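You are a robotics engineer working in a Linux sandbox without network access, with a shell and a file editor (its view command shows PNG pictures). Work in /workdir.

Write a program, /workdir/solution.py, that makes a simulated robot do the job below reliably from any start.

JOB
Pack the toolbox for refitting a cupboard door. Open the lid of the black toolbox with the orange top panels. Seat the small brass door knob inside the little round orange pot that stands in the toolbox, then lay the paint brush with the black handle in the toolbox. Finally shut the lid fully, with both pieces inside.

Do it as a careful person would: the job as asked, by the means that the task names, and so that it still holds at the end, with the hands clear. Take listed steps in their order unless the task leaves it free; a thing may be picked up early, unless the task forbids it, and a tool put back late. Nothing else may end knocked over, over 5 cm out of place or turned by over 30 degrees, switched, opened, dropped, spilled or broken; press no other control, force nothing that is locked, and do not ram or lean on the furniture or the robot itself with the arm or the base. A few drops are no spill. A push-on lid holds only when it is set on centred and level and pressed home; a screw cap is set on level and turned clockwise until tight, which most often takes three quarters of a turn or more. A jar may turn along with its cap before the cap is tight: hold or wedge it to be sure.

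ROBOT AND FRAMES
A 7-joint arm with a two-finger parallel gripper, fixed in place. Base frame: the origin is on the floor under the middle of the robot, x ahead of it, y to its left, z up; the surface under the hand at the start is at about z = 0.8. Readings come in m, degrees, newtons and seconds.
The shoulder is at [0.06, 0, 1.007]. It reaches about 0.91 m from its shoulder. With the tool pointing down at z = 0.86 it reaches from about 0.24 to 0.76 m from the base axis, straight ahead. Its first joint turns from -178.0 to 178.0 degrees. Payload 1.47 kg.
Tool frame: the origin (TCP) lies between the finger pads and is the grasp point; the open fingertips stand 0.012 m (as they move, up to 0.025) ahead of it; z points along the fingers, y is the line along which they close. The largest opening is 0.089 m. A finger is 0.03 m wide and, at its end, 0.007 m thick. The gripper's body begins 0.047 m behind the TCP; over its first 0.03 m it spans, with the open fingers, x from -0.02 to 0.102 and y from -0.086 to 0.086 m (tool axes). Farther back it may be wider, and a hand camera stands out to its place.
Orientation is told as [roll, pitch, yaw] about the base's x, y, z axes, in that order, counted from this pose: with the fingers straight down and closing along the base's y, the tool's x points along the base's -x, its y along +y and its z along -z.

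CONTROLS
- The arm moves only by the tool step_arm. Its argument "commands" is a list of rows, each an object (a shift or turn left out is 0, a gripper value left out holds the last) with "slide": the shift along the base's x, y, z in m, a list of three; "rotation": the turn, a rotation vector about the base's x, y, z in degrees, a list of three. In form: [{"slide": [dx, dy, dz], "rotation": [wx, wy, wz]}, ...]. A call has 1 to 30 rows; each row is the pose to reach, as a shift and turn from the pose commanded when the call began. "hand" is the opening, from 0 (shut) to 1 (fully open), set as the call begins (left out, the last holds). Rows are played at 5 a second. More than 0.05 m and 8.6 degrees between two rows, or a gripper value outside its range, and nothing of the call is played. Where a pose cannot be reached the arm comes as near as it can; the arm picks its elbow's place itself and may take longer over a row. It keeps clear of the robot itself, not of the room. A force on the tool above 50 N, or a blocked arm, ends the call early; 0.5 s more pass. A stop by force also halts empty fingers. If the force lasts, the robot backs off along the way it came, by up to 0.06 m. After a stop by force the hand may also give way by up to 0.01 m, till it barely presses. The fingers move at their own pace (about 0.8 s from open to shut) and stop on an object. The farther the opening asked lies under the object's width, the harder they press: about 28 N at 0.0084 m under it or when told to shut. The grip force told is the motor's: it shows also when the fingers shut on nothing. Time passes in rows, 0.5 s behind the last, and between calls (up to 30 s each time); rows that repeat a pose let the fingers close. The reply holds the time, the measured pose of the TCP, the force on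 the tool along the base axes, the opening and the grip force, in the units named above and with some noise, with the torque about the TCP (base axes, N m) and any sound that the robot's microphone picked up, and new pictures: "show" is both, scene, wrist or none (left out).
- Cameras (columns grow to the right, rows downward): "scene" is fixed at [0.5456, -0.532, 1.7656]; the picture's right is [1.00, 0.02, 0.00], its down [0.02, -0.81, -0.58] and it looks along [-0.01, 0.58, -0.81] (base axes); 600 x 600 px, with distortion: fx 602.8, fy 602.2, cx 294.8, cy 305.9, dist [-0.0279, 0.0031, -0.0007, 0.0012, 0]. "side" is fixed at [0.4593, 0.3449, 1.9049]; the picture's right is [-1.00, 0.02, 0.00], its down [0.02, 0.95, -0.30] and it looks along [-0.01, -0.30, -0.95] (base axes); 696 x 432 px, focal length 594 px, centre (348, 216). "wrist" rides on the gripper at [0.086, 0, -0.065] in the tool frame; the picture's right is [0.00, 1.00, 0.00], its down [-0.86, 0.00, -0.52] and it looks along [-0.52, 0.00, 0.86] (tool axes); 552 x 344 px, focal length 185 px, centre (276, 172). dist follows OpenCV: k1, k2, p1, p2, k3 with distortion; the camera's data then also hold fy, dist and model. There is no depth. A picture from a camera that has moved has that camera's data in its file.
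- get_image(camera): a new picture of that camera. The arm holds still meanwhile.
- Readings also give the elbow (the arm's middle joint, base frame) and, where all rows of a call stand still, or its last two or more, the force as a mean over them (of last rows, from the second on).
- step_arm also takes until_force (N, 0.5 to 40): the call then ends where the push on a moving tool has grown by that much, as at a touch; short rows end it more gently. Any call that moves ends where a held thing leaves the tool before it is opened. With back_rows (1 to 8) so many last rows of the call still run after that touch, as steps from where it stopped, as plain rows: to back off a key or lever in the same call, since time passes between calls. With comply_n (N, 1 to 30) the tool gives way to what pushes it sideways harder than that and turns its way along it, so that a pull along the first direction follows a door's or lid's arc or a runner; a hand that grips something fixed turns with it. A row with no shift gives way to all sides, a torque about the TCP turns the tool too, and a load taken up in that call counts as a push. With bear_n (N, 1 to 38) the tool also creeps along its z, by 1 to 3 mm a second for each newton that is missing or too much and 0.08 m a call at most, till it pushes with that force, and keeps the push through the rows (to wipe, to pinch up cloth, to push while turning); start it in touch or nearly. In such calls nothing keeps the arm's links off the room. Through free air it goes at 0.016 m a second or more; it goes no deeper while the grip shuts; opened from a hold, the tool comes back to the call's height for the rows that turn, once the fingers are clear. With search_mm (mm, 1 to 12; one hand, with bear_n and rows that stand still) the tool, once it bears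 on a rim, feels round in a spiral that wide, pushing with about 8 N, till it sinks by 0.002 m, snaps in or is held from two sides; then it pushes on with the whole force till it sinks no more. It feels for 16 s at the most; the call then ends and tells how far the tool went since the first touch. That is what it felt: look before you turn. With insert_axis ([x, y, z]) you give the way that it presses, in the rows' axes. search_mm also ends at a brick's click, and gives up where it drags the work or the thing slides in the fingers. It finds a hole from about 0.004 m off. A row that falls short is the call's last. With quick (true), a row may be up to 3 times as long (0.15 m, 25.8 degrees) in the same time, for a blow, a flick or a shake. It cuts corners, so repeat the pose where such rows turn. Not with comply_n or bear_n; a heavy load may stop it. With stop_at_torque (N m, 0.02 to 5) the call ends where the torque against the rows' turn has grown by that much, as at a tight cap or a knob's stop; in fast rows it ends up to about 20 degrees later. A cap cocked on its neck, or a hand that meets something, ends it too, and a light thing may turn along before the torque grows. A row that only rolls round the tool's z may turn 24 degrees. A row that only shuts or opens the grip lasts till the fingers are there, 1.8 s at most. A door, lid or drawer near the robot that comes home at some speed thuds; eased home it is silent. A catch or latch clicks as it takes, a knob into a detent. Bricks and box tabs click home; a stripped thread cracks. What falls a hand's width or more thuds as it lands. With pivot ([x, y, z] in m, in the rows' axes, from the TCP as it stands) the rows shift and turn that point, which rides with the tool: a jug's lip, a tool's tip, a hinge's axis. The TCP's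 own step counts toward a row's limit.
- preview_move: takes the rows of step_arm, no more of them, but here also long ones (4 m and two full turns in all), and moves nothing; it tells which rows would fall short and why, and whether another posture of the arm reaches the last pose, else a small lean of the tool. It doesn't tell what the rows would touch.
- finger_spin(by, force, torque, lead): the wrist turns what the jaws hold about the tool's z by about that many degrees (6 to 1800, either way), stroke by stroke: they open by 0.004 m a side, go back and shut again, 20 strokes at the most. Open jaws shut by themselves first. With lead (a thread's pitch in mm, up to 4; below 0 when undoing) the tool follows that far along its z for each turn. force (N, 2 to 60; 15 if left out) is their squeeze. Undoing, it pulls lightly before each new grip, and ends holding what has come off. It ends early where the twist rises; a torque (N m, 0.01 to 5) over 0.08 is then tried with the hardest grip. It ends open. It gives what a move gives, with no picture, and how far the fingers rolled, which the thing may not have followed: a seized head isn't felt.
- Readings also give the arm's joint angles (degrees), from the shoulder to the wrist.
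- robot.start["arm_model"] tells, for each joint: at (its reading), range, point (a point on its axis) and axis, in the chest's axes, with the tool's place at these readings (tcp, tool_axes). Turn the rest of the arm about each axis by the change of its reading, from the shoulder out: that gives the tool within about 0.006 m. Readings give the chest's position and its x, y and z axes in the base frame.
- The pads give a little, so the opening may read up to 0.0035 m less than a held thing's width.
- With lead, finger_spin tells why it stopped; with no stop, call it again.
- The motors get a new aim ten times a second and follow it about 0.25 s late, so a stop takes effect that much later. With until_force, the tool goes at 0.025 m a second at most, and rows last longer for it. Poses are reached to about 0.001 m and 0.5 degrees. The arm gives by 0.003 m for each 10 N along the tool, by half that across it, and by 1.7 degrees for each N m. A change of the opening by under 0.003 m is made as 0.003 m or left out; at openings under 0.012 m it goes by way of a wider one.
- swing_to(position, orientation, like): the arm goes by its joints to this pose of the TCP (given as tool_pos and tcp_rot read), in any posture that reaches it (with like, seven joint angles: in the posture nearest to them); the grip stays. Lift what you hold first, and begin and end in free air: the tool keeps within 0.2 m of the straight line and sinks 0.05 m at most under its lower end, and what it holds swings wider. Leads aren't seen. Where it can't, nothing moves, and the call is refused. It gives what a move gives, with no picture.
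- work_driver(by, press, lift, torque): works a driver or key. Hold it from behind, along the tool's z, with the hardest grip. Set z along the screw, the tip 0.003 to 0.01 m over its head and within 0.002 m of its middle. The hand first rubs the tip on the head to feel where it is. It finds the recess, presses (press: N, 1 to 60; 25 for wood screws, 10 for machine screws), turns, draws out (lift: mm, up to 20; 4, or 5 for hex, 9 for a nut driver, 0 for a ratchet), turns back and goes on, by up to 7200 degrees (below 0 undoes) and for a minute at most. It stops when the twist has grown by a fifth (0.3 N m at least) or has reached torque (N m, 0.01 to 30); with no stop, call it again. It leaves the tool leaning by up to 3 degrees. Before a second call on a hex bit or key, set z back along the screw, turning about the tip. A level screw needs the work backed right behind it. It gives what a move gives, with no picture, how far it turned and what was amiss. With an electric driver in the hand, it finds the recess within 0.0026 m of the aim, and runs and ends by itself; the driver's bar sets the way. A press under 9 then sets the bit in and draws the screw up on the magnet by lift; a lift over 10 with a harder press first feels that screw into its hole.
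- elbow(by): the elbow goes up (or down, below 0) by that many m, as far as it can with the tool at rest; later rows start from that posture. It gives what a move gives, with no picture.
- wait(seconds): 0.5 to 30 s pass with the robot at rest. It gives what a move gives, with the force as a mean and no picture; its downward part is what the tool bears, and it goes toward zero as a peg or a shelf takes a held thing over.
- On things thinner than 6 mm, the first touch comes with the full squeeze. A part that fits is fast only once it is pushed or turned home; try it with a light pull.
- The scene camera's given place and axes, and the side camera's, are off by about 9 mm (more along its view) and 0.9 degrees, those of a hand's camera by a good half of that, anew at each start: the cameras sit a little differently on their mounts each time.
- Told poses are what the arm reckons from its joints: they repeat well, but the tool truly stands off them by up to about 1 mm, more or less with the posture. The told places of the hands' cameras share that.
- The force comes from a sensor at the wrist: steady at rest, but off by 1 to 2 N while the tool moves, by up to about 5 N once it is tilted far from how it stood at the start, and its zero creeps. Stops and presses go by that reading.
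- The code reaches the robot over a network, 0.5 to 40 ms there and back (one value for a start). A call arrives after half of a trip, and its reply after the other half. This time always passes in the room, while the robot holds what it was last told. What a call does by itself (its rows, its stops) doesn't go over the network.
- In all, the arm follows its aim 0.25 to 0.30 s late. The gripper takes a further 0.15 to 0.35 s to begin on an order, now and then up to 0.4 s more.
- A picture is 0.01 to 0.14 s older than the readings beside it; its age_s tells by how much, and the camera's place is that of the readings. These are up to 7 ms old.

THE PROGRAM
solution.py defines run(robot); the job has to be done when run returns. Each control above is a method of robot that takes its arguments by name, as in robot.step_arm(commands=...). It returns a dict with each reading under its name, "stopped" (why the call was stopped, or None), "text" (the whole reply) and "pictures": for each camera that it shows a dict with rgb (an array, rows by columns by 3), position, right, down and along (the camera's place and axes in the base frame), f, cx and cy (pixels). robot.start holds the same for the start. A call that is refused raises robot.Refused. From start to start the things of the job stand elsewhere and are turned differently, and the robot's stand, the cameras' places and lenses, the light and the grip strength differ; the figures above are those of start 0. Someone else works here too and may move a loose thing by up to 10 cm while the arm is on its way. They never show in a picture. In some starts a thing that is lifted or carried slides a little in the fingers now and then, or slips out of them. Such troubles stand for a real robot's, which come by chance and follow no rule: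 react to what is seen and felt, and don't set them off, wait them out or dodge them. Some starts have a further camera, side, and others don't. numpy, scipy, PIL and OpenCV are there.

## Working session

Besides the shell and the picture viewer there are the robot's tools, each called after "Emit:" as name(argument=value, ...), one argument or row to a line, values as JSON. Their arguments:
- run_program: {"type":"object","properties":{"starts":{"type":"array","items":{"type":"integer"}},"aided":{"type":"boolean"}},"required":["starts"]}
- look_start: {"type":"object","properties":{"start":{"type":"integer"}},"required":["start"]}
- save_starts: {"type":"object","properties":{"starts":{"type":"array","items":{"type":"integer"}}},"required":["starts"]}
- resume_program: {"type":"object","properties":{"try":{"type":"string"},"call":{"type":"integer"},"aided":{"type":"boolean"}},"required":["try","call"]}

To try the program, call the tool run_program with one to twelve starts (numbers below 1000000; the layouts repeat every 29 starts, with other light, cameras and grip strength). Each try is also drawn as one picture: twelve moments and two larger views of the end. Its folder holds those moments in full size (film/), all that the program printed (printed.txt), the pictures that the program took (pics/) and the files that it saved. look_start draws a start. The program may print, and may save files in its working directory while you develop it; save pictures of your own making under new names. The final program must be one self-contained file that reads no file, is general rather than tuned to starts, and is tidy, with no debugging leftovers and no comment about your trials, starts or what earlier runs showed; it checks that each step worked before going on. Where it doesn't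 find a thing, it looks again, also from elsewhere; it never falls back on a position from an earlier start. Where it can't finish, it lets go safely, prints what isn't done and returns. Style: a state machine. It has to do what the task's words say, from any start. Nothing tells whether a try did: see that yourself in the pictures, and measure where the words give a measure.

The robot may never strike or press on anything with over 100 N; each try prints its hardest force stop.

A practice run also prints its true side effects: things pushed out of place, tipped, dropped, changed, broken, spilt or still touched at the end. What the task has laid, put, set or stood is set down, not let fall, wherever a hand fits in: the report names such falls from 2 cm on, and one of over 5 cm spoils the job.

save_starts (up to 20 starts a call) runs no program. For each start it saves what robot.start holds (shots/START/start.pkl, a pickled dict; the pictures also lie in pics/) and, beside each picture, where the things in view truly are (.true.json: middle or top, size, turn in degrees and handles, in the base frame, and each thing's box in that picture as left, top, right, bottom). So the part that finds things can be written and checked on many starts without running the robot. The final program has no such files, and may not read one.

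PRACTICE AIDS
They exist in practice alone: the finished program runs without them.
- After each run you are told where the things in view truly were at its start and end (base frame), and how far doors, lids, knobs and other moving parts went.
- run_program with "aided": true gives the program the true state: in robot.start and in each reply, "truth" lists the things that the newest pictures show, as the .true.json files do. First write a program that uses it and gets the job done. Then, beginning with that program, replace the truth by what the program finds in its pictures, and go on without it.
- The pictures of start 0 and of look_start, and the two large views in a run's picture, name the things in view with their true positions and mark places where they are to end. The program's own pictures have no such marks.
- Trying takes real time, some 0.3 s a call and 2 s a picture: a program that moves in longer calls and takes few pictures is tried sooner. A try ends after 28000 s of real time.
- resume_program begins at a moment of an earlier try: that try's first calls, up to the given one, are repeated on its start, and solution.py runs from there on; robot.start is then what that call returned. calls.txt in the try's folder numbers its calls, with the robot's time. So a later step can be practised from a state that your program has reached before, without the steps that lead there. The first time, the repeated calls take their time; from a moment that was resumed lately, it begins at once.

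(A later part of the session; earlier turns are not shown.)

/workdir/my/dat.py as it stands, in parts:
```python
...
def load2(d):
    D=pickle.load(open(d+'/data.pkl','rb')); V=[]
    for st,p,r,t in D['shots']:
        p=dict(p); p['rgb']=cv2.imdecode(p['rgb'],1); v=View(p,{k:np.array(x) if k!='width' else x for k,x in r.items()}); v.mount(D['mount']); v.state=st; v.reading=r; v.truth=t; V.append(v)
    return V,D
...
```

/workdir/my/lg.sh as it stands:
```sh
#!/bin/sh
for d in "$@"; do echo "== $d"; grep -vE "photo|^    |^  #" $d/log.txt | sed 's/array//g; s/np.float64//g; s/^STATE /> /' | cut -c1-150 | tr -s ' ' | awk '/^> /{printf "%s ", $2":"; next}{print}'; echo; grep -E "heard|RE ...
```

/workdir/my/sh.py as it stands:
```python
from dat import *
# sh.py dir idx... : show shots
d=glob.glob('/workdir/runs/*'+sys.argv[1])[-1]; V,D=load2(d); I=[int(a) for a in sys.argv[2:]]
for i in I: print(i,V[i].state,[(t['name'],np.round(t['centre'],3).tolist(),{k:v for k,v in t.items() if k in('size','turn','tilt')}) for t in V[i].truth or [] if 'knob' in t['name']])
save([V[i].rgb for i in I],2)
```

```bash
cd /workdir/my; sed -n 132,150p /workdir/runs/026_start223/log.txt | cut -c1-170; python sh.py 026_start223 39 40 43 44 47 48; python - <<'E'
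from dat import *
V,D=load2('/workdir/runs/026_start223')
for i in (39,44,48): print([(t['name'],t['centre'],t.get('tilt')) for t in V[i].truth if 'brush' in t['name'] or 'stick' in t['name']])
E
```

```text
pot [ 0.12  -0.005  0.806] True share 1.0 brush False
STATE fetch
  #156 photo 47
search the brush [ 0.558 -0.167  0.8  ] (array([ 0.559, -0.167,  0.8  ]), None)
  #159 t249 step_arm 1 {'hand': 0.382} [ 0.568 -0.236  0.918] w0.0337 F [-0.3 -0.1  0. ] 
  #160 photo 48
pick the brush [ 0.567 -0.23   0.828] pitch/roll [10.  0.] cost 0.8 2 [0. 0. 0.]
  #161 t254 step_arm 3 {'until_force': 6} [ 0.568 -0.23   0.828] w0.0337 F [-0.2 -0.3  0. ] 
  #162 t255 step_arm 1 {'hand': 0.0} [ 0.568 -0.23   0.828] w0.0196 F [-0.2 -0.2 -0.3] 
  #163 t257 step_arm 6 {} [ 0.568 -0.236  0.918] w0.0196 F [-0.1  0.  -0.7] 
STATE stow
stow None the brush [-0.025  0.044  3.019] [9.925 7.   ] cost 0.6
  #167 t267 step_arm 4 {'until_force': 8} [ 0.272 -0.337  0.871] w0.0196 F [ 0.3 -0.1 -0.9] 
  #168 t271 step_arm 13 {'until_force': 4} [ 0.272 -0.338  0.835] w0.0196 F [ 0.4 -0.5  0.3] stopped in row 13: the force on the tool changed by as much as was asked; the
  #169 t272 wait 0 {'seconds': 0.8} [ 0.272 -0.338  0.835] w0.0196 F [ 0.3 -0.7  0. ] 
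short of place [ 0.    -0.    -0.002]
  #170 t273 step_arm 1 {'hand': 0.288} [ 0.272 -0.338  0.835] w0.0252 F [-0.2 -1.   0.7] 
  #171 t275 step_arm 5 {} [ 0.272 -0.336  0.982] w0.0257 F [ 0.2 -0.4 -0.5] 
STATE inspect
39 fetch [('cupboard knob', [0.261, -0.253, 0.827], {'size': [0.032, 0.03, 0.035], 'tilt': 0})]
40 fetch [('cupboard knob', [0.261, -0.253, 0.827], {'size': [0.032, 0.03, 0.035], 'tilt': 0})]
43 fetch [('cupboard knob', [0.261, -0.253, 0.827], {'size': [0.032, 0.03, 0.035], 'tilt': 0})]
44 fetch [('cupboard knob', [0.261, -0.253, 0.827], {'size': [0.032, 0.03, 0.035], 'tilt': 0})]
47 fetch [('cupboard knob', [0.261, -0.253, 0.827], {'size': [0.032, 0.03, 0.035], 'tilt': 0})]
48 fetch [('cupboard knob', [0.261, -0.253, 0.827], {'size': [0.032, 0.03, 0.035], 'tilt': 0})]
[('paint brush', [0.557, -0.17, 0.826], 12), ('paint brush', [0.512, -0.123, 0.808], 0), ('stirring stick', [0.753, -0.103, 0.803], 0), ('stirring stick', [0.787, -0.086, 0.803], 0), ('stirring stick', [0.821, -0.069, 0.803], 0)]
[('paint brush', [0.558, -0.17, 0.826], 12), ('paint brush', [0.513, -0.123, 0.808], 0), ('stirring stick', [0.753, -0.103, 0.803], 0), ('stirring stick', [0.787, -0.086, 0.803], 0), ('stirring stick', [0.821, -0.069, 0.803], 0)]
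[('paint brush', [0.56, -0.169, 0.826], 12), ('paint brush', [0.513, -0.123, 0.808], 0), ('stirring stick', [0.753, -0.103, 0.803], 0), ('stirring stick', [0.787, -0.086, 0.803], 0), ('stirring stick', [0.821, -0.069, 0.803], 0)]
```

View /workdir/my/v.png

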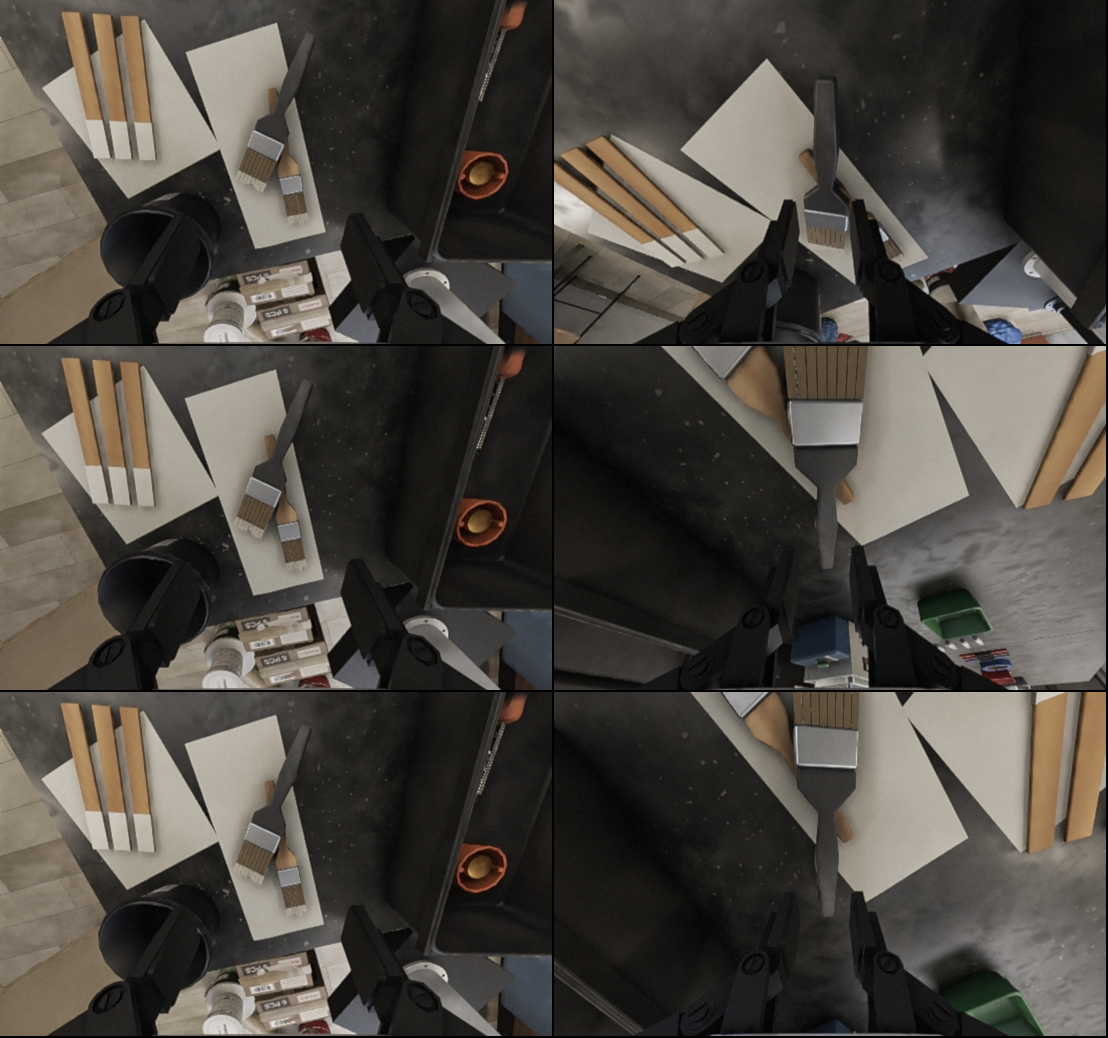

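Emit:
run_program(
  starts=[230,231,221,209,219,212,207,210,213,218,214,216],
  aided=true,
)

```text
start 230: the program ran to its end; ended at 326 s after 180 calls; force stops 0; side effects: none; picture: runs/027_start230/film.png
truly, at the start (base frame, m): toolbox lid middle [0.118, -0.526, 0.935], turned to -0.0 degrees (shut 0.0, open 105.0); cupboard knob middle [0.345, -0.676, 0.817], turned 89.0 degrees; paint brush middle [0.395, -0.459, 0.808], turned 92.0 degrees; toolbox middle [0.118, -0.526, 0.857], turned -93.0 degrees
truly, at the end (base frame, m): toolbox lid middle [0.111, -0.525, 0.935], turned to -0.0 degrees (shut 0.0, open 105.0); cupboard knob middle [0.097, -0.65, 0.827], turned 137.0 degrees; paint brush middle [0.158, -0.5, 0.814], turned -91.0 degrees; toolbox middle [0.111, -0.525, 0.857], turned -92.0 degrees; paint brush middle [0.33, -0.449, 0.808], turned 87.0 degrees; ultrasonic bath start button middle [0.08, -0.813, 0.881], slid to -0.0 (shut 0.0, open 0.004); paper strip middle [0.357, -0.47, 0.8], its own corners [[0.289, -0.64, 0.8], [0.424, -0.64, 0.8], [0.424, -0.3, 0.8], [0.29, -0.3, 0.8]], 100% lying open
truly, parts that move: toolbox lid turns from 0 (shut) to 105 (open) degrees: -0 at the start, -0 to 105 on the way, -0 at the end; ultrasonic bath start button slides from 0 (shut) to 4 (open) mm: -0 at the start, -0 to -0 on the way, -0 at the end
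The toolbox is packed and shut.
679 s real, 326 sim

start 231: the program ran to its end; ended at 227 s after 135 calls; force stops 0; side effects: none; picture: runs/027_start231/film.png
truly, at the start (base frame, m): toolbox lid middle [0.61, -0.011, 0.935], turned to -0.0 degrees (shut 0.0, open 105.0); cupboard knob middle [0.688, -0.604, 0.817], turned 162.0 degrees; paint brush middle [0.839, -0.286, 0.808], turned 47.0 degrees; toolbox middle [0.61, -0.01, 0.857], turned 10.0 degrees; ultrasonic bath plug middle [0.122, -0.291, 0.93], turned 45.0 degrees
truly, at the end (base frame, m): toolbox lid middle [0.61, -0.01, 0.935], turned to -0.0 degrees (shut 0.0, open 105.0); cupboard knob middle [0.733, -0.004, 0.827], turned -87.0 degrees; paint brush middle [0.603, 0.037, 0.814], turned 18.0 degrees; toolbox middle [0.61, -0.01, 0.857], turned 10.0 degrees
truly, parts that move: toolbox lid turns from 0 (shut) to 105 (open) degrees: -0 at the start, -0 to 105 on the way, -0 at the end; ultrasonic bath start button slides from 0 (shut) to 4 (open) mm: -0 at the start, -0 to -0 on the way, -0 at the end; fuse tester switch turns from 0 (shut) to 56 (open) degrees: -0 at the start, -0 to -0 on the way, -0 at the end; hot air station switch turns from 0 (shut) to 56 (open) degrees: -0 at the start, -0 to -0 on the way, -0 at the end; hot air station heat dial turns from 0 (shut) to 180 (open) degrees: 0 at the start, 0 to 0 on the way, 0 at the end
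The toolbox is packed and shut.
530 s real, 227 sim

start 221: the program ran to its end; ended at 323 s after 165 calls; force stops 0; side effects: none; picture: runs/027_start221/film.png
truly, at the start (base frame, m): toolbox lid middle [0.438, 0.185, 0.935], turned to -0.0 degrees (shut 0.0, open 105.0); cupboard knob middle [0.815, -0.212, 0.817], turned -126.0 degrees; paint brush middle [0.795, 0.191, 0.808], turned 92.0 degrees; toolbox middle [0.438, 0.185, 0.857], turned 126.0 degrees
truly, at the end (base frame, m): toolbox lid middle [0.438, 0.185, 0.935], turned to -0.0 degrees (shut 0.0, open 105.0); cupboard knob middle [0.366, 0.287, 0.827], turned -143.0 degrees; paint brush middle [0.493, 0.191, 0.814], turned -47.0 degrees; toolbox middle [0.438, 0.185, 0.857], turned 126.0 degrees
truly, parts that move: toolbox lid turns from 0 (shut) to 105 (open) degrees: -0 at the start, -0 to 105 on the way, -0 at the end; ultrasonic bath start button slides from 0 (shut) to 4 (open) mm: -0 at the start, -0 to -0 on the way, -0 at the end; hot air station switch turns from 0 (shut) to 56 (open) degrees: -0 at the start, -0 to -0 on the way, -0 at the end; hot air station heat dial turns from 0 (shut) to 180 (open) degrees: 0 at the start, 0 to 0 on the way, 0 at the end; fuse tester switch turns from 0 (shut) to 56 (open) degrees: -0 at the start, -0 to -0 on the way, -0 at the end
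The toolbox is packed and shut.
699 s real, 322 sim

start 209: the program ran to its end; ended at 222 s after 131 calls; force stops 0; side effects: none; picture: runs/027_start209/film.png
truly, at the start (base frame, m): toolbox lid middle [0.357, -0.359, 0.935], turned to -0.0 degrees (shut 0.0, open 105.0); cupboard knob middle [0.799, -0.218, 0.817], turned -53.0 degrees; paint brush middle [0.649, -0.085, 0.808], turned -49.0 degrees; toolbox middle [0.357, -0.359, 0.857], turned -64.0 degrees; paint brush middle [0.55, -0.085, 0.808], turned 132.0 degrees
truly, at the end (base frame, m): toolbox lid middle [0.357, -0.359, 0.935], turned to -0.0 degrees (shut 0.0, open 105.0); cupboard knob middle [0.415, -0.467, 0.827], turned -129.0 degrees; paint brush middle [0.386, -0.318, 0.814], turned -63.0 degrees; toolbox middle [0.357, -0.358, 0.857], turned -64.0 degrees; ultrasonic bath start button middle [0.631, -0.518, 0.881], slid to -0.0 (shut 0.0, open 0.004); paint brush middle [0.55, -0.085, 0.808], turned 132.0 degrees
truly, parts that move: toolbox lid turns from 0 (shut) to 105 (open) degrees: -0 at the start, -0 to 105 on the way, -0 at the end; ultrasonic bath start button slides from 0 (shut) to 4 (open) mm: -0 at the start, -0 to -0 on the way, -0 at the end
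The toolbox is packed and shut.
530 s real, 222 sim

start 219: the program ran to its end; ended at 287 s after 175 calls; force stops 0; side effects: none; picture: runs/027_start219/film.png
truly, at the start (base frame, m): toolbox lid middle [0.323, -0.391, 0.935], turned to -0.0 degrees (shut 0.0, open 105.0); cupboard knob middle [0.887, -0.214, 0.817], turned -165.0 degrees; paint brush middle [0.569, -0.08, 0.808], turned 137.0 degrees; toolbox middle [0.323, -0.391, 0.857], turned -85.0 degrees
truly, at the end (base frame, m): toolbox lid middle [0.323, -0.391, 0.935], turned to -0.0 degrees (shut 0.0, open 105.0); cupboard knob middle [0.957, -0.221, 0.817], turned -165.0 degrees; paint brush middle [0.376, -0.364, 0.814], turned -85.0 degrees; toolbox middle [0.324, -0.391, 0.857], turned -85.0 degrees
truly, parts that move: toolbox lid turns from 0 (shut) to 105 (open) degrees: -0 at the start, -0 to 105 on the way, -0 at the end; ultrasonic bath start button slides from 0 (shut) to 4 (open) mm: -0 at the start, -0 to -0 on the way, -0 at the end; fuse tester switch turns from 0 (shut) to 56 (open) degrees: -0 at the start, -0 to -0 on the way, -0 at the end
fetch: the fingers did not get hold of the knob
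the knob is out of reach
Not done: the knob is not packed.
655 s real, 287 sim

start 212: the program ran to its end; ended at 424 s after 243 calls; force stops 0; side effects: none; picture: runs/027_start212/film.png
truly, at the start (base frame, m): toolbox lid middle [0.821, -0.069, 0.935], turned to -0.0 degrees (shut 0.0, open 105.0); cupboard knob middle [0.298, 0.324, 0.817], turned 88.0 degrees; paint brush middle [0.455, -0.041, 0.808], turned -88.0 degrees; toolbox middle [0.821, -0.068, 0.857], turned 40.0 degrees; paint kettle middle [0.317, -0.12, 0.843], turned 180.0 degrees
truly, at the end (base frame, m): toolbox lid middle [0.821, -0.071, 0.935], turned to -0.0 degrees (shut 0.0, open 105.0); cupboard knob middle [0.935, 0.001, 0.827], turned 12.0 degrees; paint brush middle [0.773, -0.053, 0.814], turned -149.0 degrees; toolbox middle [0.821, -0.07, 0.857], turned 38.0 degrees; paint brush middle [0.521, -0.052, 0.808], turned -93.0 degrees; paper strip middle [0.494, -0.03, 0.8], its own corners [[0.563, 0.139, 0.8], [0.428, 0.14, 0.8], [0.425, -0.2, 0.8], [0.56, -0.201, 0.8]], 100% lying open
truly, parts that move: toolbox lid turns from 0 (shut) to 105 (open) degrees: -0 at the start, -0 to 105 on the way, -0 at the end; ultrasonic bath start button slides from 0 (shut) to 4 (open) mm: -0 at the start, -0 to -0 on the way, -0 at the end; fuse tester switch turns from 0 (shut) to 56 (open) degrees: -0 at the start, -0 to -0 on the way, -0 at the end
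fetch: the knob slipped out of the fingers
The toolbox is packed and shut.
879 s real, 424 sim

start 207: the program ran to its end; ended at 195 s after 123 calls; force stops 0; side effects: none; picture: runs/027_start207/film.png
truly, at the start (base frame, m): toolbox lid middle [0.823, -0.092, 0.935], turned to -0.0 degrees (shut 0.0, open 105.0); cupboard knob middle [0.372, 0.298, 0.817], turned -173.0 degrees; paint brush middle [0.455, -0.041, 0.808], turned -88.0 degrees; toolbox middle [0.823, -0.092, 0.857], turned 164.0 degrees; paint kettle middle [0.317, -0.12, 0.843], turned 180.0 degrees
truly, at the end (base frame, m): toolbox lid middle [0.824, -0.092, 0.935], turned to -0.0 degrees (shut 0.0, open 105.0); cupboard knob middle [0.705, -0.054, 0.827], turned -140.0 degrees; paint brush middle [0.863, -0.053, 0.814], turned -9.0 degrees; toolbox middle [0.823, -0.093, 0.857], turned 164.0 degrees; cross screwdriver middle [0.891, -0.112, 0.821], turned 164.0 degrees; paint brush middle [0.52, -0.051, 0.808], turned -93.0 degrees; ultrasonic bath start button middle [0.77, 0.313, 0.881], slid to -0.0 (shut 0.0, open 0.004); paper strip middle [0.493, -0.03, 0.8], its own corners [[0.561, 0.14, 0.8], [0.426, 0.14, 0.8], [0.425, -0.2, 0.8], [0.56, -0.2, 0.8]], 100% lying open
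truly, parts that move: toolbox lid turns from 0 (shut) to 105 (open) degrees: -0 at the start, -0 to 105 on the way, -0 at the end; ultrasonic bath start button slides from 0 (shut) to 4 (open) mm: -0 at the start, -0 to -0 on the way, -0 at the end; fuse tester switch turns from 0 (shut) to 56 (open) degrees: -0 at the start, -0 to -0 on the way, -0 at the end
The toolbox is packed and shut.
504 s real, 195 sim

start 210: the program ran to its end; ended at 226 s after 137 calls; force stops 0; side effects: none; picture: runs/027_start210/film.png
truly, at the start (base frame, m): toolbox lid middle [0.376, -0.323, 0.935], turned to -0.0 degrees (shut 0.0, open 105.0); cupboard knob middle [0.814, -0.298, 0.817], turned 127.0 degrees; back box middle [0.354, -0.446, 0.828], turned 172.0 degrees; paint brush middle [0.604, -0.045, 0.808], turned 137.0 degrees; toolbox middle [0.377, -0.323, 0.857], turned -98.0 degrees
truly, at the end (base frame, m): toolbox lid middle [0.377, -0.323, 0.935], turned to -0.0 degrees (shut 0.0, open 105.0); cupboard knob middle [0.358, -0.433, 0.827], turned 70.0 degrees; back box middle [0.354, -0.441, 0.828], turned 168.0 degrees; paint brush middle [0.435, -0.308, 0.814], turned -97.0 degrees; toolbox middle [0.377, -0.323, 0.857], turned -98.0 degrees; paint brush middle [0.551, -0.085, 0.808], turned 132.0 degrees; paper strip middle [0.585, -0.08, 0.8], its own corners [[0.657, -0.248, 0.8], [0.752, -0.153, 0.8], [0.512, 0.088, 0.8], [0.417, -0.007, 0.8]], 100% lying open; ultrasonic bath start button middle [0.631, -0.518, 0.881], slid to -0.0 (shut 0.0, open 0.004)
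truly, parts that move: toolbox lid turns from 0 (shut) to 105 (open) degrees: -0 at the start, -0 to 105 on the way, -0 at the end; ultrasonic bath start button slides from 0 (shut) to 4 (open) mm: -0 at the start, -0 to -0 on the way, -0 at the end; fuse tester switch turns from 0 (shut) to 56 (open) degrees: -0 at the start, -0 to -0 on the way, -0 at the end
The toolbox is packed and shut.
526 s real, 226 sim

start 213: the program ran to its end; ended at 213 s after 129 calls; force stops 0; side effects: none; picture: runs/027_start213/film.png
truly, at the start (base frame, m): toolbox lid middle [0.43, 0.33, 0.935], turned to -0.0 degrees (shut 0.0, open 105.0); cupboard knob middle [0.863, -0.028, 0.817], turned -139.0 degrees; paint brush middle [0.805, 0.308, 0.808], turned 94.0 degrees; toolbox middle [0.43, 0.33, 0.857], turned 78.0 degrees; ultrasonic bath plug middle [0.292, -0.12, 0.93], turned 90.0 degrees
truly, at the end (base frame, m): toolbox lid middle [0.43, 0.33, 0.935], turned to -0.0 degrees (shut 0.0, open 105.0); cupboard knob middle [0.467, 0.441, 0.827], turned -3.0 degrees; paint brush middle [0.38, 0.316, 0.814], turned -107.0 degrees; toolbox middle [0.43, 0.33, 0.857], turned 78.0 degrees; ultrasonic bath start button middle [0.48, 0.037, 0.881], slid to -0.0 (shut 0.0, open 0.004); ultrasonic bath middle [0.47, -0.045, 0.855], turned 90.0 degrees
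truly, parts that move: toolbox lid turns from 0 (shut) to 105 (open) degrees: -0 at the start, -0 to 105 on the way, -0 at the end; hot air station switch turns from 0 (shut) to 56 (open) degrees: -0 at the start, -0 to -0 on the way, -0 at the end; fuse tester switch turns from 0 (shut) to 56 (open) degrees: -0 at the start, -0 to -0 on the way, -0 at the end; hot air station heat dial turns from 0 (shut) to 180 (open) degrees: 0 at the start, 0 to 0 on the way, 0 at the end; ultrasonic bath start button slides from 0 (shut) to 4 (open) mm: -0 at the start, -0 to -0 on the way, -0 at the end; tag printer print button slides from 0 (shut) to 4 (open) mm: -0 at the start, -0 to -0 on the way, -0 at the end; tag printer lid turns from 0 (shut) to 100 (open) degrees: -0 at the start, -0 to -0 on the way, -0 at the end
The toolbox is packed and shut.
518 s real, 213 sim

start 218: the program ran to its end; ended at 211 s after 127 calls; force stops 0; side effects: none; picture: runs/027_start218/film.png
truly, at the start (base frame, m): toolbox lid middle [0.364, -0.314, 0.935], turned to -0.0 degrees (shut 0.0, open 105.0); cupboard knob middle [0.787, -0.238, 0.817], turned -3.0 degrees; paint brush middle [0.569, -0.08, 0.808], turned 137.0 degrees; toolbox middle [0.364, -0.315, 0.857], turned 162.0 degrees
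truly, at the end (base frame, m): toolbox lid middle [0.364, -0.315, 0.935], turned to -0.0 degrees (shut 0.0, open 105.0); cupboard knob middle [0.247, -0.281, 0.827], turned -143.0 degrees; paint brush middle [0.402, -0.274, 0.814], turned 162.0 degrees; toolbox middle [0.364, -0.316, 0.857], turned 162.0 degrees; ultrasonic bath start button middle [0.596, -0.554, 0.881], slid to -0.0 (shut 0.0, open 0.004)
truly, parts that move: toolbox lid turns from 0 (shut) to 105 (open) degrees: -0 at the start, -0 to 105 on the way, -0 at the end; ultrasonic bath start button slides from 0 (shut) to 4 (open) mm: -0 at the start, -0 to -0 on the way, -0 at the end
The toolbox is packed and shut.
500 s real, 211 sim

start 214: the program ran to its end; ended at 395 s after 204 calls; force stops 0; side effects: none; picture: runs/027_start214/film.png
truly, at the start (base frame, m): toolbox lid middle [0.455, 0.173, 0.935], turned to -0.0 degrees (shut 0.0, open 105.0); cupboard knob middle [0.914, -0.182, 0.817], turned -31.0 degrees; paint brush middle [0.804, 0.306, 0.808], turned -89.0 degrees; toolbox middle [0.455, 0.173, 0.857], turned 111.0 degrees
truly, at the end (base frame, m): toolbox lid middle [0.455, 0.173, 0.935], turned to -0.0 degrees (shut 0.0, open 105.0); cupboard knob middle [0.413, 0.29, 0.827], turned -137.0 degrees; paint brush middle [0.517, 0.144, 0.814], turned -62.0 degrees; toolbox middle [0.454, 0.173, 0.857], turned 111.0 degrees
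truly, parts that move: toolbox lid turns from 0 (shut) to 105 (open) degrees: -0 at the start, -0 to 105 on the way, -0 at the end; ultrasonic bath start button slides from 0 (shut) to 4 (open) mm: -0 at the start, -0 to -0 on the way, -0 at the end; hot air station switch turns from 0 (shut) to 56 (open) degrees: -0 at the start, -0 to -0 on the way, -0 at the end; hot air station heat dial turns from 0 (shut) to 180 (open) degrees: 0 at the start, 0 to 0 on the way, 0 at the end; fuse tester switch turns from 0 (shut) to 56 (open) degrees: -0 at the start, -0 to -0 on the way, -0 at the end
park: the arm was stopped on its way: the held thing left the tool; the commanded pose is now the measured one
fetch: the brush is not where it was
The toolbox is packed and shut.
872 s real, 395 sim

start 216: the program ran to its end; ended at 280 s after 163 calls; force stops 0; side effects: none; picture: runs/027_start216/film.png
truly, at the start (base frame, m): toolbox lid middle [0.456, -0.256, 0.935], turned to -0.0 degrees (shut 0.0, open 105.0); cupboard knob middle [0.838, -0.188, 0.817], turned 172.0 degrees; paint brush middle [0.687, 0.033, 0.808], turned -41.0 degrees; toolbox middle [0.456, -0.255, 0.857], turned -68.0 degrees
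truly, at the end (base frame, m): toolbox lid middle [0.456, -0.255, 0.935], turned to -0.0 degrees (shut 0.0, open 105.0); cupboard knob middle [0.498, -0.371, 0.827], turned -127.0 degrees; paint brush middle [0.49, -0.211, 0.814], turned 105.0 degrees; toolbox middle [0.456, -0.255, 0.857], turned -68.0 degrees; paint brush middle [0.657, -0.051, 0.808], turned 133.0 degrees
truly, parts that move: toolbox lid turns from 0 (shut) to 105 (open) degrees: -0 at the start, -0 to 105 on the way, -0 at the end; ultrasonic bath start button slides from 0 (shut) to 4 (open) mm: -0 at the start, -0 to -0 on the way, -0 at the end
fetch: the knob slipped out of the fingers
The toolbox is packed and shut.
654 s real, 280 sim
```

```bash
cd /workdir/my; cat src/a_head.py src/b_world.py
```

```text
"""Packs the toolbox: lid open, brass knob into the orange pot, black brush into the box, lid shut."""
import copy
from collections import Counter

import cv2
import numpy as np
from scipy import ndimage, sparse
from scipy.optimize import least_squares
from scipy.sparse.csgraph import dijkstra
from scipy.spatial.transform import Rotation

BENCH = 0.8
UP = np.array([0.0, 0.0, 1.0])
FULL_OPENING = 0.089
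RING = 24
rad = np.radians


class Setback(Exception):
    """A step did not work out; the state machine decides what to try next."""


class Stuck(Exception):
    """The arm cannot go on without dragging something along."""


# ---------------------------------------------------------------- geometry

def unit(v):
    v = np.asarray(v, float)
    return v / np.maximum(np.linalg.norm(v, axis=-1, keepdims=True), 1e-12)


def level(angle):
    """Horizontal unit vectors with the given headings."""
    return np.stack([np.cos(angle), np.sin(angle), np.zeros_like(angle)], -1)


def turn(axis, angle):
    """Rotation matrices about the given axes; broadcasts."""
    vector = np.asarray(axis, float) * np.asarray(angle, float)[..., None]
    return Rotation.from_rotvec(vector.reshape(-1, 3)).as_matrix().reshape(vector.shape + (3,))


def turn_between(target, source):
    """Rotation vectors that take the source frames to the target frames."""
    m = target @ np.swapaxes(source, -1, -2)
    v = 0.5 * np.stack([m[..., 2, 1] - m[..., 1, 2], m[..., 0, 2] - m[..., 2, 0], m[..., 1, 0] - m[..., 0, 1]], -1)
    sine = np.linalg.norm(v, axis=-1, keepdims=True)
    cosine = (np.trace(m, axis1=-2, axis2=-1)[..., None] - 1) / 2
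    return v * np.arctan2(sine, cosine) / np.maximum(sine, 1e-9)


def turn_about_up(target, source):
    m = target @ source.T
    return np.arctan2(m[1, 0] - m[0, 1], m[0, 0] + m[1, 1])


def hand_frame(heading, pitch=0.0, roll=0.0):
    """Tool axes with the camera towards heading; pitch leans the fingers that way, roll across it."""
    heading, pitch, roll = np.broadcast_arrays(heading, pitch, roll)
    return turn(UP, heading) @ turn([1, 0, 0], roll) @ turn([0, -1, 0], pitch) @ np.diag([1.0, -1.0, -1.0])


def apply(frames, vectors):
    return (frames @ np.asarray(vectors, float)[..., None])[..., 0]


def place_points(poses, points):
    """Points of a thing's own frame, for each of its poses (x, y, yaw)."""
    return np.swapaxes(turn(UP, poses[:, 2]) @ points.T, 1, 2) + (poses * [1, 1, 0])[:, None]


def wrap(angle):
    return (angle + np.pi) % (2 * np.pi) - np.pi


def combinations(*values):
    return [v.ravel() for v in np.meshgrid(*values, indexing="ij")]


def rings(*profile):
    """Points on a solid of revolution about z, given as (radius, height) pairs."""
    return np.vstack([r * level(2 * np.pi * np.arange(RING) / RING) + z * UP for r, z in profile])


def block_distance(*excess):
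    """Signed distance to a block, from how far a point lies outside it along each axis."""
    outside = np.sqrt(sum(np.maximum(e, 0) ** 2 for e in excess))
    return outside + np.minimum(np.maximum.reduce(excess), 0)


def segment_distance(points, a, b):
    offset, along = points - a[:, None], (b - a)[:, None]
    t = np.clip((offset * along).sum(-1) / (along * along).sum(-1), 0, 1)
    return np.linalg.norm(offset - t[..., None] * along, axis=-1)


# ---------------------------------------------------------------- the arm's model

SHOULDER = np.array([0.06, 0.0, 1.007])
POLE = np.array([-0.11, 0.17])
JOINT_LOW = rad([-172, -113, -172, 30, -172, -92, -172])
JOINT_HIGH = rad([172, 115, 172, 172, 172, 170, 172])
JOINT_OFFSETS = np.array([[0, 0, 0], [0, 0, 0], [0, 0, .293], [.0525, 0, 0], [-.0775, 0, .3425], [0, 0, 0],
                          [-.076, 0, .097]])
FLANGE_TO_TCP = 0.1498
LINK_BALLS = {
    1: [(0, .06, .07, .058), (0, .02, .13, .055), (0, 0, .19, .052)],
    2: [(0, 0, -.06, .052), (.0525, 0, 0, .054)],
    3: [(0, -.07, 0, .054), (-.04, -.07, .045, .052), (-.0775, -.045, .085, .052), (-.0775, 0, .1, .05),
        (-.0775, 0, .15, .048), (-.0775, 0, .19, .046)],
    4: [(0, -.01, -.125, .04), (0, -.04, -.09, .034), (0, -.055, -.05, .036), (0, -.045, 0, .048)],
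    5: [(0, 0, 0, .048), (0, .035, 0, .05), (-.04, .01, 0, .048), (-.076, 0, 0, .046), (-.035, .015, .035, .046),
        (-.076, 0, .05, .042), (-.076, 0, .09, .042)]}
ARM_BALLS = sum(map(len, LINK_BALLS.values()))
PALM_BALLS = [(.004, .027, -.07, .027), (.004, -.027, -.07, .027), (.004, 0, -.07, .027), (0, .016, -.115, .037),
              (0, -.016, -.115, .037), (-.038, 0, -.1, .025), (.087, 0, -.082, .028), (.055, 0, -.11, .016),
              (0, 0, -.165, .04)]
CAMERA_PLACE = np.array([0.086, 0.0, -0.065])
CAMERA_LEAN = rad(31)


def fingertip(opening):
    """How far the fingertips stand ahead of the TCP."""
    return -0.030 + np.sqrt(0.055 ** 2 - (opening / 2 - 0.009) ** 2)


def knuckle(opening):
    return opening / 2 + 0.051 - 0.16 * max(opening - 0.04, 0), fingertip(opening) - 0.068 - 0.2 * max(opening - 0.04, 0)


def hand_balls(opening, load=None):
    """Balls (x, y, z, radius) in the tool frame that fill the palm, the finger links, the pads and the load."""
    tip, half = fingertip(opening), opening / 2
    out, back = knuckle(opening)
    balls = list(PALM_BALLS)
    for side in (1, -1):
        balls += [(0, side * (out - .008), back - .004, .009), (0, side * (half + .012), tip - .046, .014)]
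    for side, x in zip(*combinations([1, -1], [1, -1])):
        balls += [(x * .012, side * (half + .0035), tip - .004, .004), (x * .009, side * (half + .0065), tip - .02, .007)]
    return np.array(balls) if load is None else np.vstack([balls, load])


def forward(q):
    """Joint origins, link frames, TCP and tool axes for joint angles q of shape (..., 7)."""
    q = np.asarray(q, float)
    frame = np.broadcast_to(np.eye(3), q.shape[:-1] + (3, 3))
    place = np.broadcast_to(SHOULDER, q.shape[:-1] + (3,))
    places, frames = [], []
    for i, offset in enumerate(JOINT_OFFSETS):
        x, y, z = frame[..., 0], frame[..., 1], frame[..., 2]
        place = place + offset[0] * x + offset[2] * z
        c, s = np.cos(q[..., i, None]), np.sin(q[..., i, None])
        frame = np.stack([c * x - s * z, y, c * z + s * x] if i % 2 else [c * x + s * y, c * y - s * x, z], -1)
        places.append(place)
        frames.append(frame)
    return places, frames, place + FLANGE_TO_TCP * frame[..., 2], frame * [-1, -1, 1]


def inverse(q, place, axes, steps, keep_swivel=False):
    """Least joint motion from q to a tool pose, as the robot makes it; also tells where the pose is met."""
    for step in range(steps + 1):
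        places, frames, tcp, tool = forward(q)
        error = np.concatenate([place - tcp, 0.3 * turn_between(axes, tool)], -1)
        if step == steps:
            break
        joint_axes = np.stack([f[..., 1 if i % 2 else 2] for i, f in enumerate(frames)], -2)
        rows = np.concatenate([np.cross(joint_axes, tcp[..., None, :] - np.stack(places, -2)), 0.3 * joint_axes], -1)
        if keep_swivel:
            rows[..., 2, :] = 0
        gram = np.swapaxes(rows, -1, -2) @ rows + 3e-5 * np.eye(6)
        change = (rows @ np.linalg.solve(gram, error[..., None]))[..., 0]
        q = q + change * np.minimum(1, 0.5 / np.maximum(np.abs(change).max(-1, keepdims=True), 1e-9))
        q[..., 3] = np.maximum(q[..., 3], rad(26))
    return q, np.linalg.norm(error, axis=-1) < 1e-3


def within_limits(q):
    return ((q > JOINT_LOW) & (q < JOINT_HIGH)).all(-1)


def postures(place, axes, swivels=(0, 40, -40)):
    """Elbow-up joint solutions for tool poses; returns the pose each belongs to, and the solutions."""
    index, flip, swivel = combinations(np.arange(len(place)), [1, -1], rad(swivels))
    along = axes[index, :, 2]
    flange = place[index] - 0.2468 * along - SHOULDER
    inward = unit(0.15 * UP - flange * [1, 1, 0] - 0.5 * flange * UP)
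    wrist = flange + 0.076 * flip[:, None] * unit(inward - along * (inward * along).sum(-1, keepdims=True))
    near = np.linalg.norm(wrist, axis=1) < 0.67
    index, flip, swivel, wrist = index[near], flip[near], swivel[near], wrist[near]
    span, upper, fore = np.clip(np.linalg.norm(wrist, axis=1), 0.1, 0.64), 0.2977, 0.3512
    q = np.zeros((len(index), 7))
    q[:, 3] = np.arccos((span ** 2 - upper ** 2 - fore ** 2) / (2 * upper * fore)) + rad(22.9)
    q[:, 1] = (np.arctan2(np.hypot(wrist[:, 0], wrist[:, 1]), wrist[:, 2]) - rad(10.2)
               - np.arccos(np.clip((span ** 2 + upper ** 2 - fore ** 2) / (2 * span * upper), -1, 1)))
    q[:, 2] = swivel
    reached = forward(q)[0][4] - SHOULDER
    q[:, 0] = np.arctan2(wrist[:, 1], wrist[:, 0]) - np.arctan2(reached[:, 1], reached[:, 0])
    m = np.swapaxes(forward(q)[1][3], -1, -2) @ (axes[index] * [-1, -1, 1])
    q[:, 4] = np.arctan2(flip * m[:, 1, 2], flip * m[:, 0, 2])
    q[:, 5] = flip * np.arccos(np.clip(m[:, 2, 2], -1, 1))
    q[:, 6] = np.arctan2(flip * m[:, 2, 1], -flip * m[:, 2, 0])
    q, met = inverse(q, place[index], axes[index], 9, keep_swivel=True)
    q = wrap(q)
    good = met & within_limits(q)
    return index[good], q[good]


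def ball_centres(q, tool_balls):
    places, frames, tcp, tool = forward(q)
    parts = [(places[i], frames[i], np.array(balls)) for i, balls in LINK_BALLS.items()] + [(tcp, tool, tool_balls)]
    centres = [p[:, None] + np.swapaxes(f @ b[:, :3].T, 1, 2) for p, f, b in parts]
    return np.concatenate(centres, 1).astype("f4"), np.concatenate([b[:, 3] for _, _, b in parts]).astype("f4")


def own_room(centres, radii):
    """Least gap between the arm and itself, its stand and the camera pole."""
    x, y, z = np.moveaxis(centres, -1, 0)
    gap = (np.hypot(x - POLE[0], y - POLE[1]) - 0.05 - radii).min(1)
    outer = slice(15, ARM_BALLS + len(PALM_BALLS) + 4)
    column = np.sqrt((x - SHOULDER[0]) ** 2 + y ** 2 + np.maximum(z - SHOULDER[2], 0) ** 2) - 0.08 - radii
    gap = np.minimum(gap, column[:, 15:].min(1))
    for a, b, part in ((0, 3, outer), (8, 11, slice(ARM_BALLS, None))):
        distance = segment_distance(centres[:, part], centres[:, a], centres[:, b]) - 0.068 - radii[part]
        gap = np.minimum(gap, distance.min(1))
    return gap


# ---------------------------------------------------------------- the toolbox and the room

HALF_LENGTH, HALF_WIDTH = 0.213, 0.113
FLOOR, RIM = BENCH + 0.006, BENCH + 0.115
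HINGE = np.array([0.0, 0.114, BENCH + 0.117])
HANDLE = np.array([0.0, -0.144, 0.058])
HANDLE_THICKNESS = 0.016
LID_OPEN = rad(105)
SLIDE_SCALE = np.array([1.0, 1.0, 0.24])
PANEL_INNER, PANEL_OUTER, PANEL_HALF, PANEL_TOP, RIB_TOP, RIB_PITCH = 0.0809, 0.1895, 0.0746, 0.038, 0.0416, 0.04


class Toolbox:
    """Pose of the toolbox. Its x runs along the handle, its y towards the hinge; the lid's frame starts there."""

    def __init__(self, x, y, yaw, lid=0.0):
        self.centre, self.yaw, self.lid = np.array([x, y, 0.0]), yaw, lid
        self.axes = turn(UP, yaw)

    def pose(self):
        return np.array([self.centre[0], self.centre[1], self.yaw])

    def with_lid(self, lid):
        return Toolbox(*self.pose(), lid)

    def to_base(self, points):
        return self.centre + np.asarray(points, float) @ self.axes.T

    def to_local(self, points):
        return (points - self.centre) @ self.axes

    def lid_axes(self):
        return self.axes @ turn([-1, 0, 0], self.lid)

    def on_lid(self, points):
        return self.to_base(HINGE) + apply(self.lid_axes(), points)

    def footprint_distance(self, points):
        local = np.abs(self.to_local(points))
        return block_distance(local[..., 0] - HALF_LENGTH, local[..., 1] - HALF_WIDTH)

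    def distances(self, points):
        """Distances of points to the walls and lid, and to the handle."""
        x, y, z = np.moveaxis(self.to_local(points).astype("f4"), -1, 0)
        x = np.abs(x)
        ring = np.abs(block_distance(x - HALF_LENGTH + 0.007, np.abs(y) - HALF_WIDTH + 0.007)) - 0.007
        y, height = y - float(HINGE[1]), z - float(HINGE[2])
        c, s = float(np.cos(self.lid)), float(np.sin(self.lid))
        across, above = c * y - s * height + 0.114, s * y + c * height
        slab = block_distance(x - 0.21, np.abs(across) - 0.11, np.abs(above - 0.017) - 0.017)
        panels = block_distance(np.abs(x - 0.135) - 0.055, np.abs(across) - PANEL_HALF, np.abs(above - 0.03) - 0.012)
        handle = block_distance(x - 0.066, np.abs(across + 0.03) - 0.006, np.abs(above - 0.045) - 0.019)
        return np.minimum(block_distance(ring, z - RIM), np.minimum(slab, panels)), handle


CELL = 0.008
GRID_X, GRID_Y = np.meshgrid(np.arange(-0.5, 1.16, CELL), np.arange(-1.1, 1.1, CELL))
GRID = np.stack([GRID_X, GRID_Y, np.full_like(GRID_X, BENCH)], -1)
GRID_RADIUS = np.hypot(GRID_X - SHOULDER[0], GRID_Y)
LEVELS = BENCH + CELL * np.arange(46)
LOW_THINGS, TALLEST = BENCH + 0.028, BENCH + 0.22


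def cell_of(points):
    rows = np.clip(np.rint((points[..., 1] - GRID_Y[0, 0]) / CELL), 0, GRID_X.shape[0] - 1)
    columns = np.clip(np.rint((points[..., 0] - GRID_X[0, 0]) / CELL), 0, GRID_X.shape[1] - 1)
    return rows.astype(int), columns.astype(int)


def distance_map(points, busy=False):
    """Distance of each grid cell from these points and from the busy cells."""
    busy = np.zeros(GRID_X.shape, bool) | busy
    busy[cell_of(points)] = True
    return ndimage.distance_transform_edt(~busy) * CELL


def read_map(image, points):
    cells = (points - GRID[0, 0]) / CELL
    return ndimage.map_coordinates(image, [cells[..., 1], cells[..., 0]], order=1, mode="nearest")


class Room:
    """What the arm must keep clear of: the bench, a height map of the things on it, and the toolbox.

    The pot and the box's contents, of which the pot is the first, are kept in the box's frame.
    doubt is how much farther the arm's links keep from mapped things, once they have met something.
    """

    def __init__(self):
        self.box, self.pot, self.contents, self.doubt = None, None, [], 0.0
        self.set_heights(np.where(GRID_RADIUS > 0.24, TALLEST, BENCH))

    def set_heights(self, heights):
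        self.heights = heights
        solid = (LEVELS <= heights[..., None]) & (heights[..., None] > LOW_THINGS)
        self.field = (ndimage.distance_transform_edt(~solid) * CELL - CELL / 2).astype("f4")

    def with_box(self, box):
        room = copy.copy(self)
        room.box = box
        return room

    def without(self, points, reach):
        """A copy of the room with nothing mapped within reach of these points."""
        room = copy.copy(self)
        room.set_heights(np.where(distance_map(points) < reach, BENCH, self.heights))
        return room

    def without_pot(self):
        room = copy.copy(self)
        room.contents = self.contents[1:]
        return room

    def contents_distance(self, local):
        """Distances of rows of points, in the box's frame, to the things that lie in the box."""
        distance = np.ones(local.shape[:-1])
        for a, b, radius, top in self.contents:
            distance = np.minimum(distance, block_distance(segment_distance(local, a[None], b[None]) - radius,
                                                           local[..., 2] - top))
        return distance

    def floor_spare(self, local):
        """How far each row of points, in the box's frame, keeps from the box's walls and contents."""
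        walls = np.minimum(0.188 - np.abs(local[..., 0]), 0.096 - np.abs(local[..., 1]))
        return np.minimum(walls, self.contents_distance(local)).min(1)

    def spare(self, centres, radii, arm_balls, box=None, close=False, on_handle=False):
        """Room to spare for rows of balls (the arm's, the hand's, then a load's), beyond a safety margin.

        box: the toolbox as it will then stand, if not as it does now.
        close: for close work, where the hand, whose place is known best, needs less room to spare than the arm.
        on_handle: the fingers may touch the handle.
        """
        palm, fingers, pads = arm_balls, arm_balls + len(PALM_BALLS), arm_balls + len(PALM_BALLS) + 4
        margin, weight = np.zeros(len(radii), "f4"), np.ones(len(radii), "f4")
        margin[:palm], margin[palm:fingers], margin[fingers:pads] = 0.01, 0.003, 0.001
        if close:
            weight[palm:], weight[fingers:], weight[pads:] = 2, 3, 6
        z = centres[..., 2]
        layer = np.clip(np.rint((z - BENCH) / CELL), 0, len(LEVELS) - 1).astype(int)
        distance = self.field[cell_of(centres) + (layer,)] + np.maximum(z - LEVELS[-1], 0)
        distance[:, :palm] -= self.doubt
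        low = fingers if close else len(radii)
        distance[:, :low] = np.minimum(distance[:, :low], z[:, :low] - BENCH - 0.012)
        box = box or self.box
        if box is not None:
            body, handle = box.distances(centres)
            if on_handle:
                handle[:, fingers:] = 1
            else:
                body[:, palm:] = np.minimum(body[:, palm:], self.contents_distance(box.to_local(centres[:, palm:])))
            distance = np.minimum(distance, np.minimum(body, handle))
        return ((distance - radii - margin) * weight).min(1)

    def hand_gap(self, place, axes, opening, load=None, **options):
        balls = hand_balls(opening, load)
        return self.spare(place[:, None] + np.swapaxes(axes @ balls[:, :3].T, 1, 2), balls[:, 3], 0, **options)

    def gap(self, q, opening, load=None, **options):
        """Room to spare for each posture of the arm; load holds the balls of a held thing in the tool frame."""
        centres, radii = ball_centres(q, hand_balls(opening, load))
        return np.minimum(self.spare(centres, radii, ARM_BALLS, **options), own_room(centres, radii))


# ---------------------------------------------------------------- planning

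JOINT_WEIGHTS = np.array([1.0, 1.0, 0.6, 0.8, 0.5, 0.5, 0.25])


def strain(q):
    """Cost of postures near joint limits, or with a straight shoulder, elbow or wrist."""
    slack = np.minimum(q - JOINT_LOW, JOINT_HIGH - q)
    straight = 3 * np.maximum(0.09 - np.abs(q[..., 1]), 0) + 0.5 * np.maximum(0.25 - np.abs(q[..., 5]), 0)
    return 8 * (np.maximum(0.35 - slack, 0) ** 2).sum(-1) + straight


def motions(room, stations, cost, now=None, swivels=(0, 40, -40), enough=0.02, keep=800):
    """Tests several tool paths, and finds the best posture for each one that the arm can follow.

    stations: one (places, axes, gap arguments) for each pose along the paths, the hardest end first.
    Returns a list of (index of the path, postures along it, cost), cheapest first.
    """
    hopeful = np.argsort(cost)
    for place, axes, arguments in stations:
        if len(hopeful):
            hopeful = hopeful[room.hand_gap(place[hopeful], axes[hopeful], **arguments) > 0]
    hopeful = hopeful[np.linalg.norm(stations[0][0][hopeful] - 0.2468 * stations[0][1][hopeful, :, 2] - SHOULDER, axis=1) < 0.73]
    hopeful = hopeful[:3 * keep]
    if not len(hopeful):
        return []
    index, q = postures(stations[0][0][hopeful], stations[0][1][hopeful], swivels)
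    index = hopeful[index]
    least, worst, track = np.full(len(q), enough), np.zeros(len(q)), q[:, None][:, :0]
    for count, (place, axes, arguments) in enumerate(stations):
        if not len(index):
            return []
        q, met = inverse(q, place[index], axes[index], 4 if count else 0)
        least = np.minimum(least, room.gap(q, **arguments))
        worst = np.maximum(worst, strain(q))
        track = np.concatenate([track, q[:, None]], 1)
        total = cost[index] + worst + 1.2 * (1 - least / enough) ** 2 + 0.15 * np.abs(track[:, 0, 2])
        if now is not None:
            total += 0.1 * np.linalg.norm((q - now) * JOINT_WEIGHTS, axis=1)
        order = np.argsort(total)
        order = order[(met & within_limits(q) & (least > 0))[order]][:keep if count else 3 * keep]
        index, q, least, worst, track, total = (a[order] for a in (index, q, least, worst, track, total))
    return [(index[i], track[i], total[i]) for i in np.sort(np.unique(index, return_index=True)[1])]


def can_follow(room, q, stations):
    """Whether the arm stays clear on its way through the stations of one path, if it starts in this very posture."""
    q = q[None]
    for place, axes, arguments in stations:
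        q, met = inverse(q, place, axes, 4)
        if not (met & within_limits(q) & (room.gap(q, **arguments) > -0.003))[0]:
            return False
    return True


def route(room, start, goal, opening, load, wanted):
    """Joint waypoints from start to goal whose straight connections keep the wanted gap, or None."""
    end_gaps = room.gap(np.array([start, goal]), opening, load)

    def length(a, b):
        return np.linalg.norm((a - b) * JOINT_WEIGHTS, axis=-1)

    def spare(q):
        need = np.minimum(end_gaps[0] - 0.002 + 0.05 * length(q, start), end_gaps[1] - 0.002 + 0.05 * length(q, goal))
        return room.gap(q, opening, load) - np.minimum(need, wanted)

    def open_between(a, b):
        a, b = np.broadcast_arrays(a, b)
        free = np.ones(len(a), bool)
        count = int(length(a, b).max(initial=0) / 0.05) + 2
        for fractions in np.array_split(np.random.default_rng(0).permutation(np.linspace(0, 1, count)), 4):
            if free.any() and len(fractions):
                q = a[free, None] + fractions[:, None] * (b - a)[free, None]
                free[free] = spare(q.reshape(-1, 7)).reshape(len(q), -1).min(1) > 0
        return free

    if open_between(start[None], goal[None])[0]:
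        return [goal]
    rng, trees = np.random.default_rng(1), [[[start]], [[goal]]]
    for spread in (0.6, 1.0, 1.6, 1.0, 2.2):
        nodes = start + rng.uniform(-0.2, 1.2, (900, 1)).clip(0, 1) * (goal - start)
        nodes += spread * rng.uniform(0.3, 1, (900, 1)) * (
            rng.normal(size=(900, 7)) * rad([22, 22, 12, 25, 20, 25, 25]) - rad([0, 18, 0, 0, 0, 0, 0]))
        nodes = nodes[within_limits(nodes)]
        nodes = nodes[spare(nodes) > 0.005]
        if not len(nodes):
            continue
        for chains in trees:
            tips = np.array([chain[-1] for chain in chains])
            linked = open_between(tips[:1], nodes)
            parents = np.where(linked, 0, length(nodes[:, None], tips).argmin(1))
            linked[parents > 0] = open_between(tips[parents[parents > 0]], nodes[parents > 0])
            chains += [chains[parent] + [node] for parent, node in zip(parents[linked], nodes[linked])]
        a, b = (np.array([chain[-1] for chain in chains]) for chains in trees)
        nearest = length(a[:, None], b).argmin(1)
        joined = [np.array(trees[0][i] + trees[1][nearest[i]][::-1]) for i in np.flatnonzero(open_between(a, b[nearest]))]
        if joined:
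            path = min(joined, key=lambda points: length(points[1:], points[:-1]).sum())
            return list(path[1:][length(path[1:], path[:-1]) > 0])
    return None
```

```bash
cd /workdir/my; ./lg.sh /workdir/runs/027_start219; cat lay.py
```

```text
== /workdir/runs/027_start219
survey: prepare: direct the knob 0.8510324335970959
direct the brush 0.14432264944932977
open_lid: grip [ 0. 0. 54. 0. 0.] off 0.0
inspect: pot [ 0.125 -0.005 0.806] True share 3.104854e-20 brush False
fetch: search the knob [ 0.888 -0.213 0.8 ] (([ 0.886, -0.213, 0.8 ]), None)
pick the knob [ 0.876 -0.207 0.842] pitch/roll [42. 0.] cost 0.9 [ 0. -0.001 0. ]
SETBACK fetch the fingers did not get hold of the knob
recover: inspect: pot [ 0.124 -0.005 0.806] True share 0.0 brush False
fetch: search the knob [ 0.886 -0.213 0.8 ] (([ 0.956, -0.22 , 0.8 ]), None)
search the knob [ 0.956 -0.22 0.8 ] (([ 0.957, -0.219, 0.8 ]), None)
shut_lid: grip [ 0. 0. 42. 0. 0.] off 2.0
locate_box: located (([ 0., -0., -0.]), (0.09795055307970615))
prepare: direct the brush 0.5717566389414499
open_lid: grip [ 0. 0. 54. 0. 0.] off 1.0
inspect: pot [ 0.124 -0.004 0.806] True share 3.0116727e-21 brush False
fetch: search the brush [ 0.569 -0.08 0.8 ] (([ 0.569, -0.08 , 0.8 ]), None)
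pick the brush [ 0.592 -0.102 0.828] pitch/roll [10. 0.] cost 0.7 1 [0. 0. 0.]
stow: stow None the brush [-0.025 0.052 0. ] [ 9.33 21. ] cost 0.7
short of place [-0. -0. 0.001]
inspect: pot [ 0.125 -0.006 0.806] True share 3.854941e-19 brush True
shut_lid: grip [ 0. 0. 54. 0. 0.] off 3.0
locate_box: located (([0. , 0. , 0.001]), (-0.011788712723952592))
finish: 
  #142 swing_to REFUSED it found no way there; nothing moved
from dat import *
import os,sol
sol.log=lambda *a:None
def contents(box):
    A=np.array
    return Round(POT,[.125,-.004,FLOOR]),[(A([.125,-.004,.806]),A([.125,-.004,.9]),.034,.85),(A([-.166,0,.822]),A([-.078,0,.822]),.0165,RIM),(A([-.12,0,.822]),A([.028,0,.822]),.004,RIM)]
DATA={}
for d in sorted(glob.glob('/workdir/runs/01[6-9]_*')): DATA.setdefault(int(d.split('start')[1])%29,d)
def survey(s,d=None):
    f='/tmp/bench%s.pkl'%(s if d is None else d.split('/')[-1])
    if not os.path.exists(f):
        V,D=load2(d or DATA[s]); T=truths(V); views=[v for v in V if v.state=='survey'][:19]; grey=D['grey']
        box=Toolbox(*(D['box'] if D.get('home') is None else D['home']))
        around,middle=past_the_box(views,box),np.array([.3,0,BENCH]); K=knob_candidates(around,middle+.026*UP,.9,grey)
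        knob=Round(KNOB,K[0]-.026*UP); B=brush_candidates(around,middle,.9,grey); brush=B[0]
        if 0: print(s,'knobs',len(K),(knob.place-T['cupboard knob'][0]['centre'])[:2],'brushes',len(B),min(np.linalg.norm((brush.place-t['centre'])[:2]) for t in T['paint brush']).round(4),flush=True)
        h=map_heights(views,box,knob,grey); pickle.dump((box,knob,brush,h,Bench(views,box,[knob,brush],h,grey)),open(f,'wb'))
    return pickle.load(open(f,'rb'))
def job(s,d=None):
    class R: start={'joint angles':[-20,10,0,70,0,60,0],'width':.089,'tool_pos':[.4,0,1.2],'tcp_rot':[0,0,0]}
    J=Job(R); J.room.box,J.knob.thing,J.brush.thing,h,J.bench=survey(s,d); J.room.set_heights(h); return J
```

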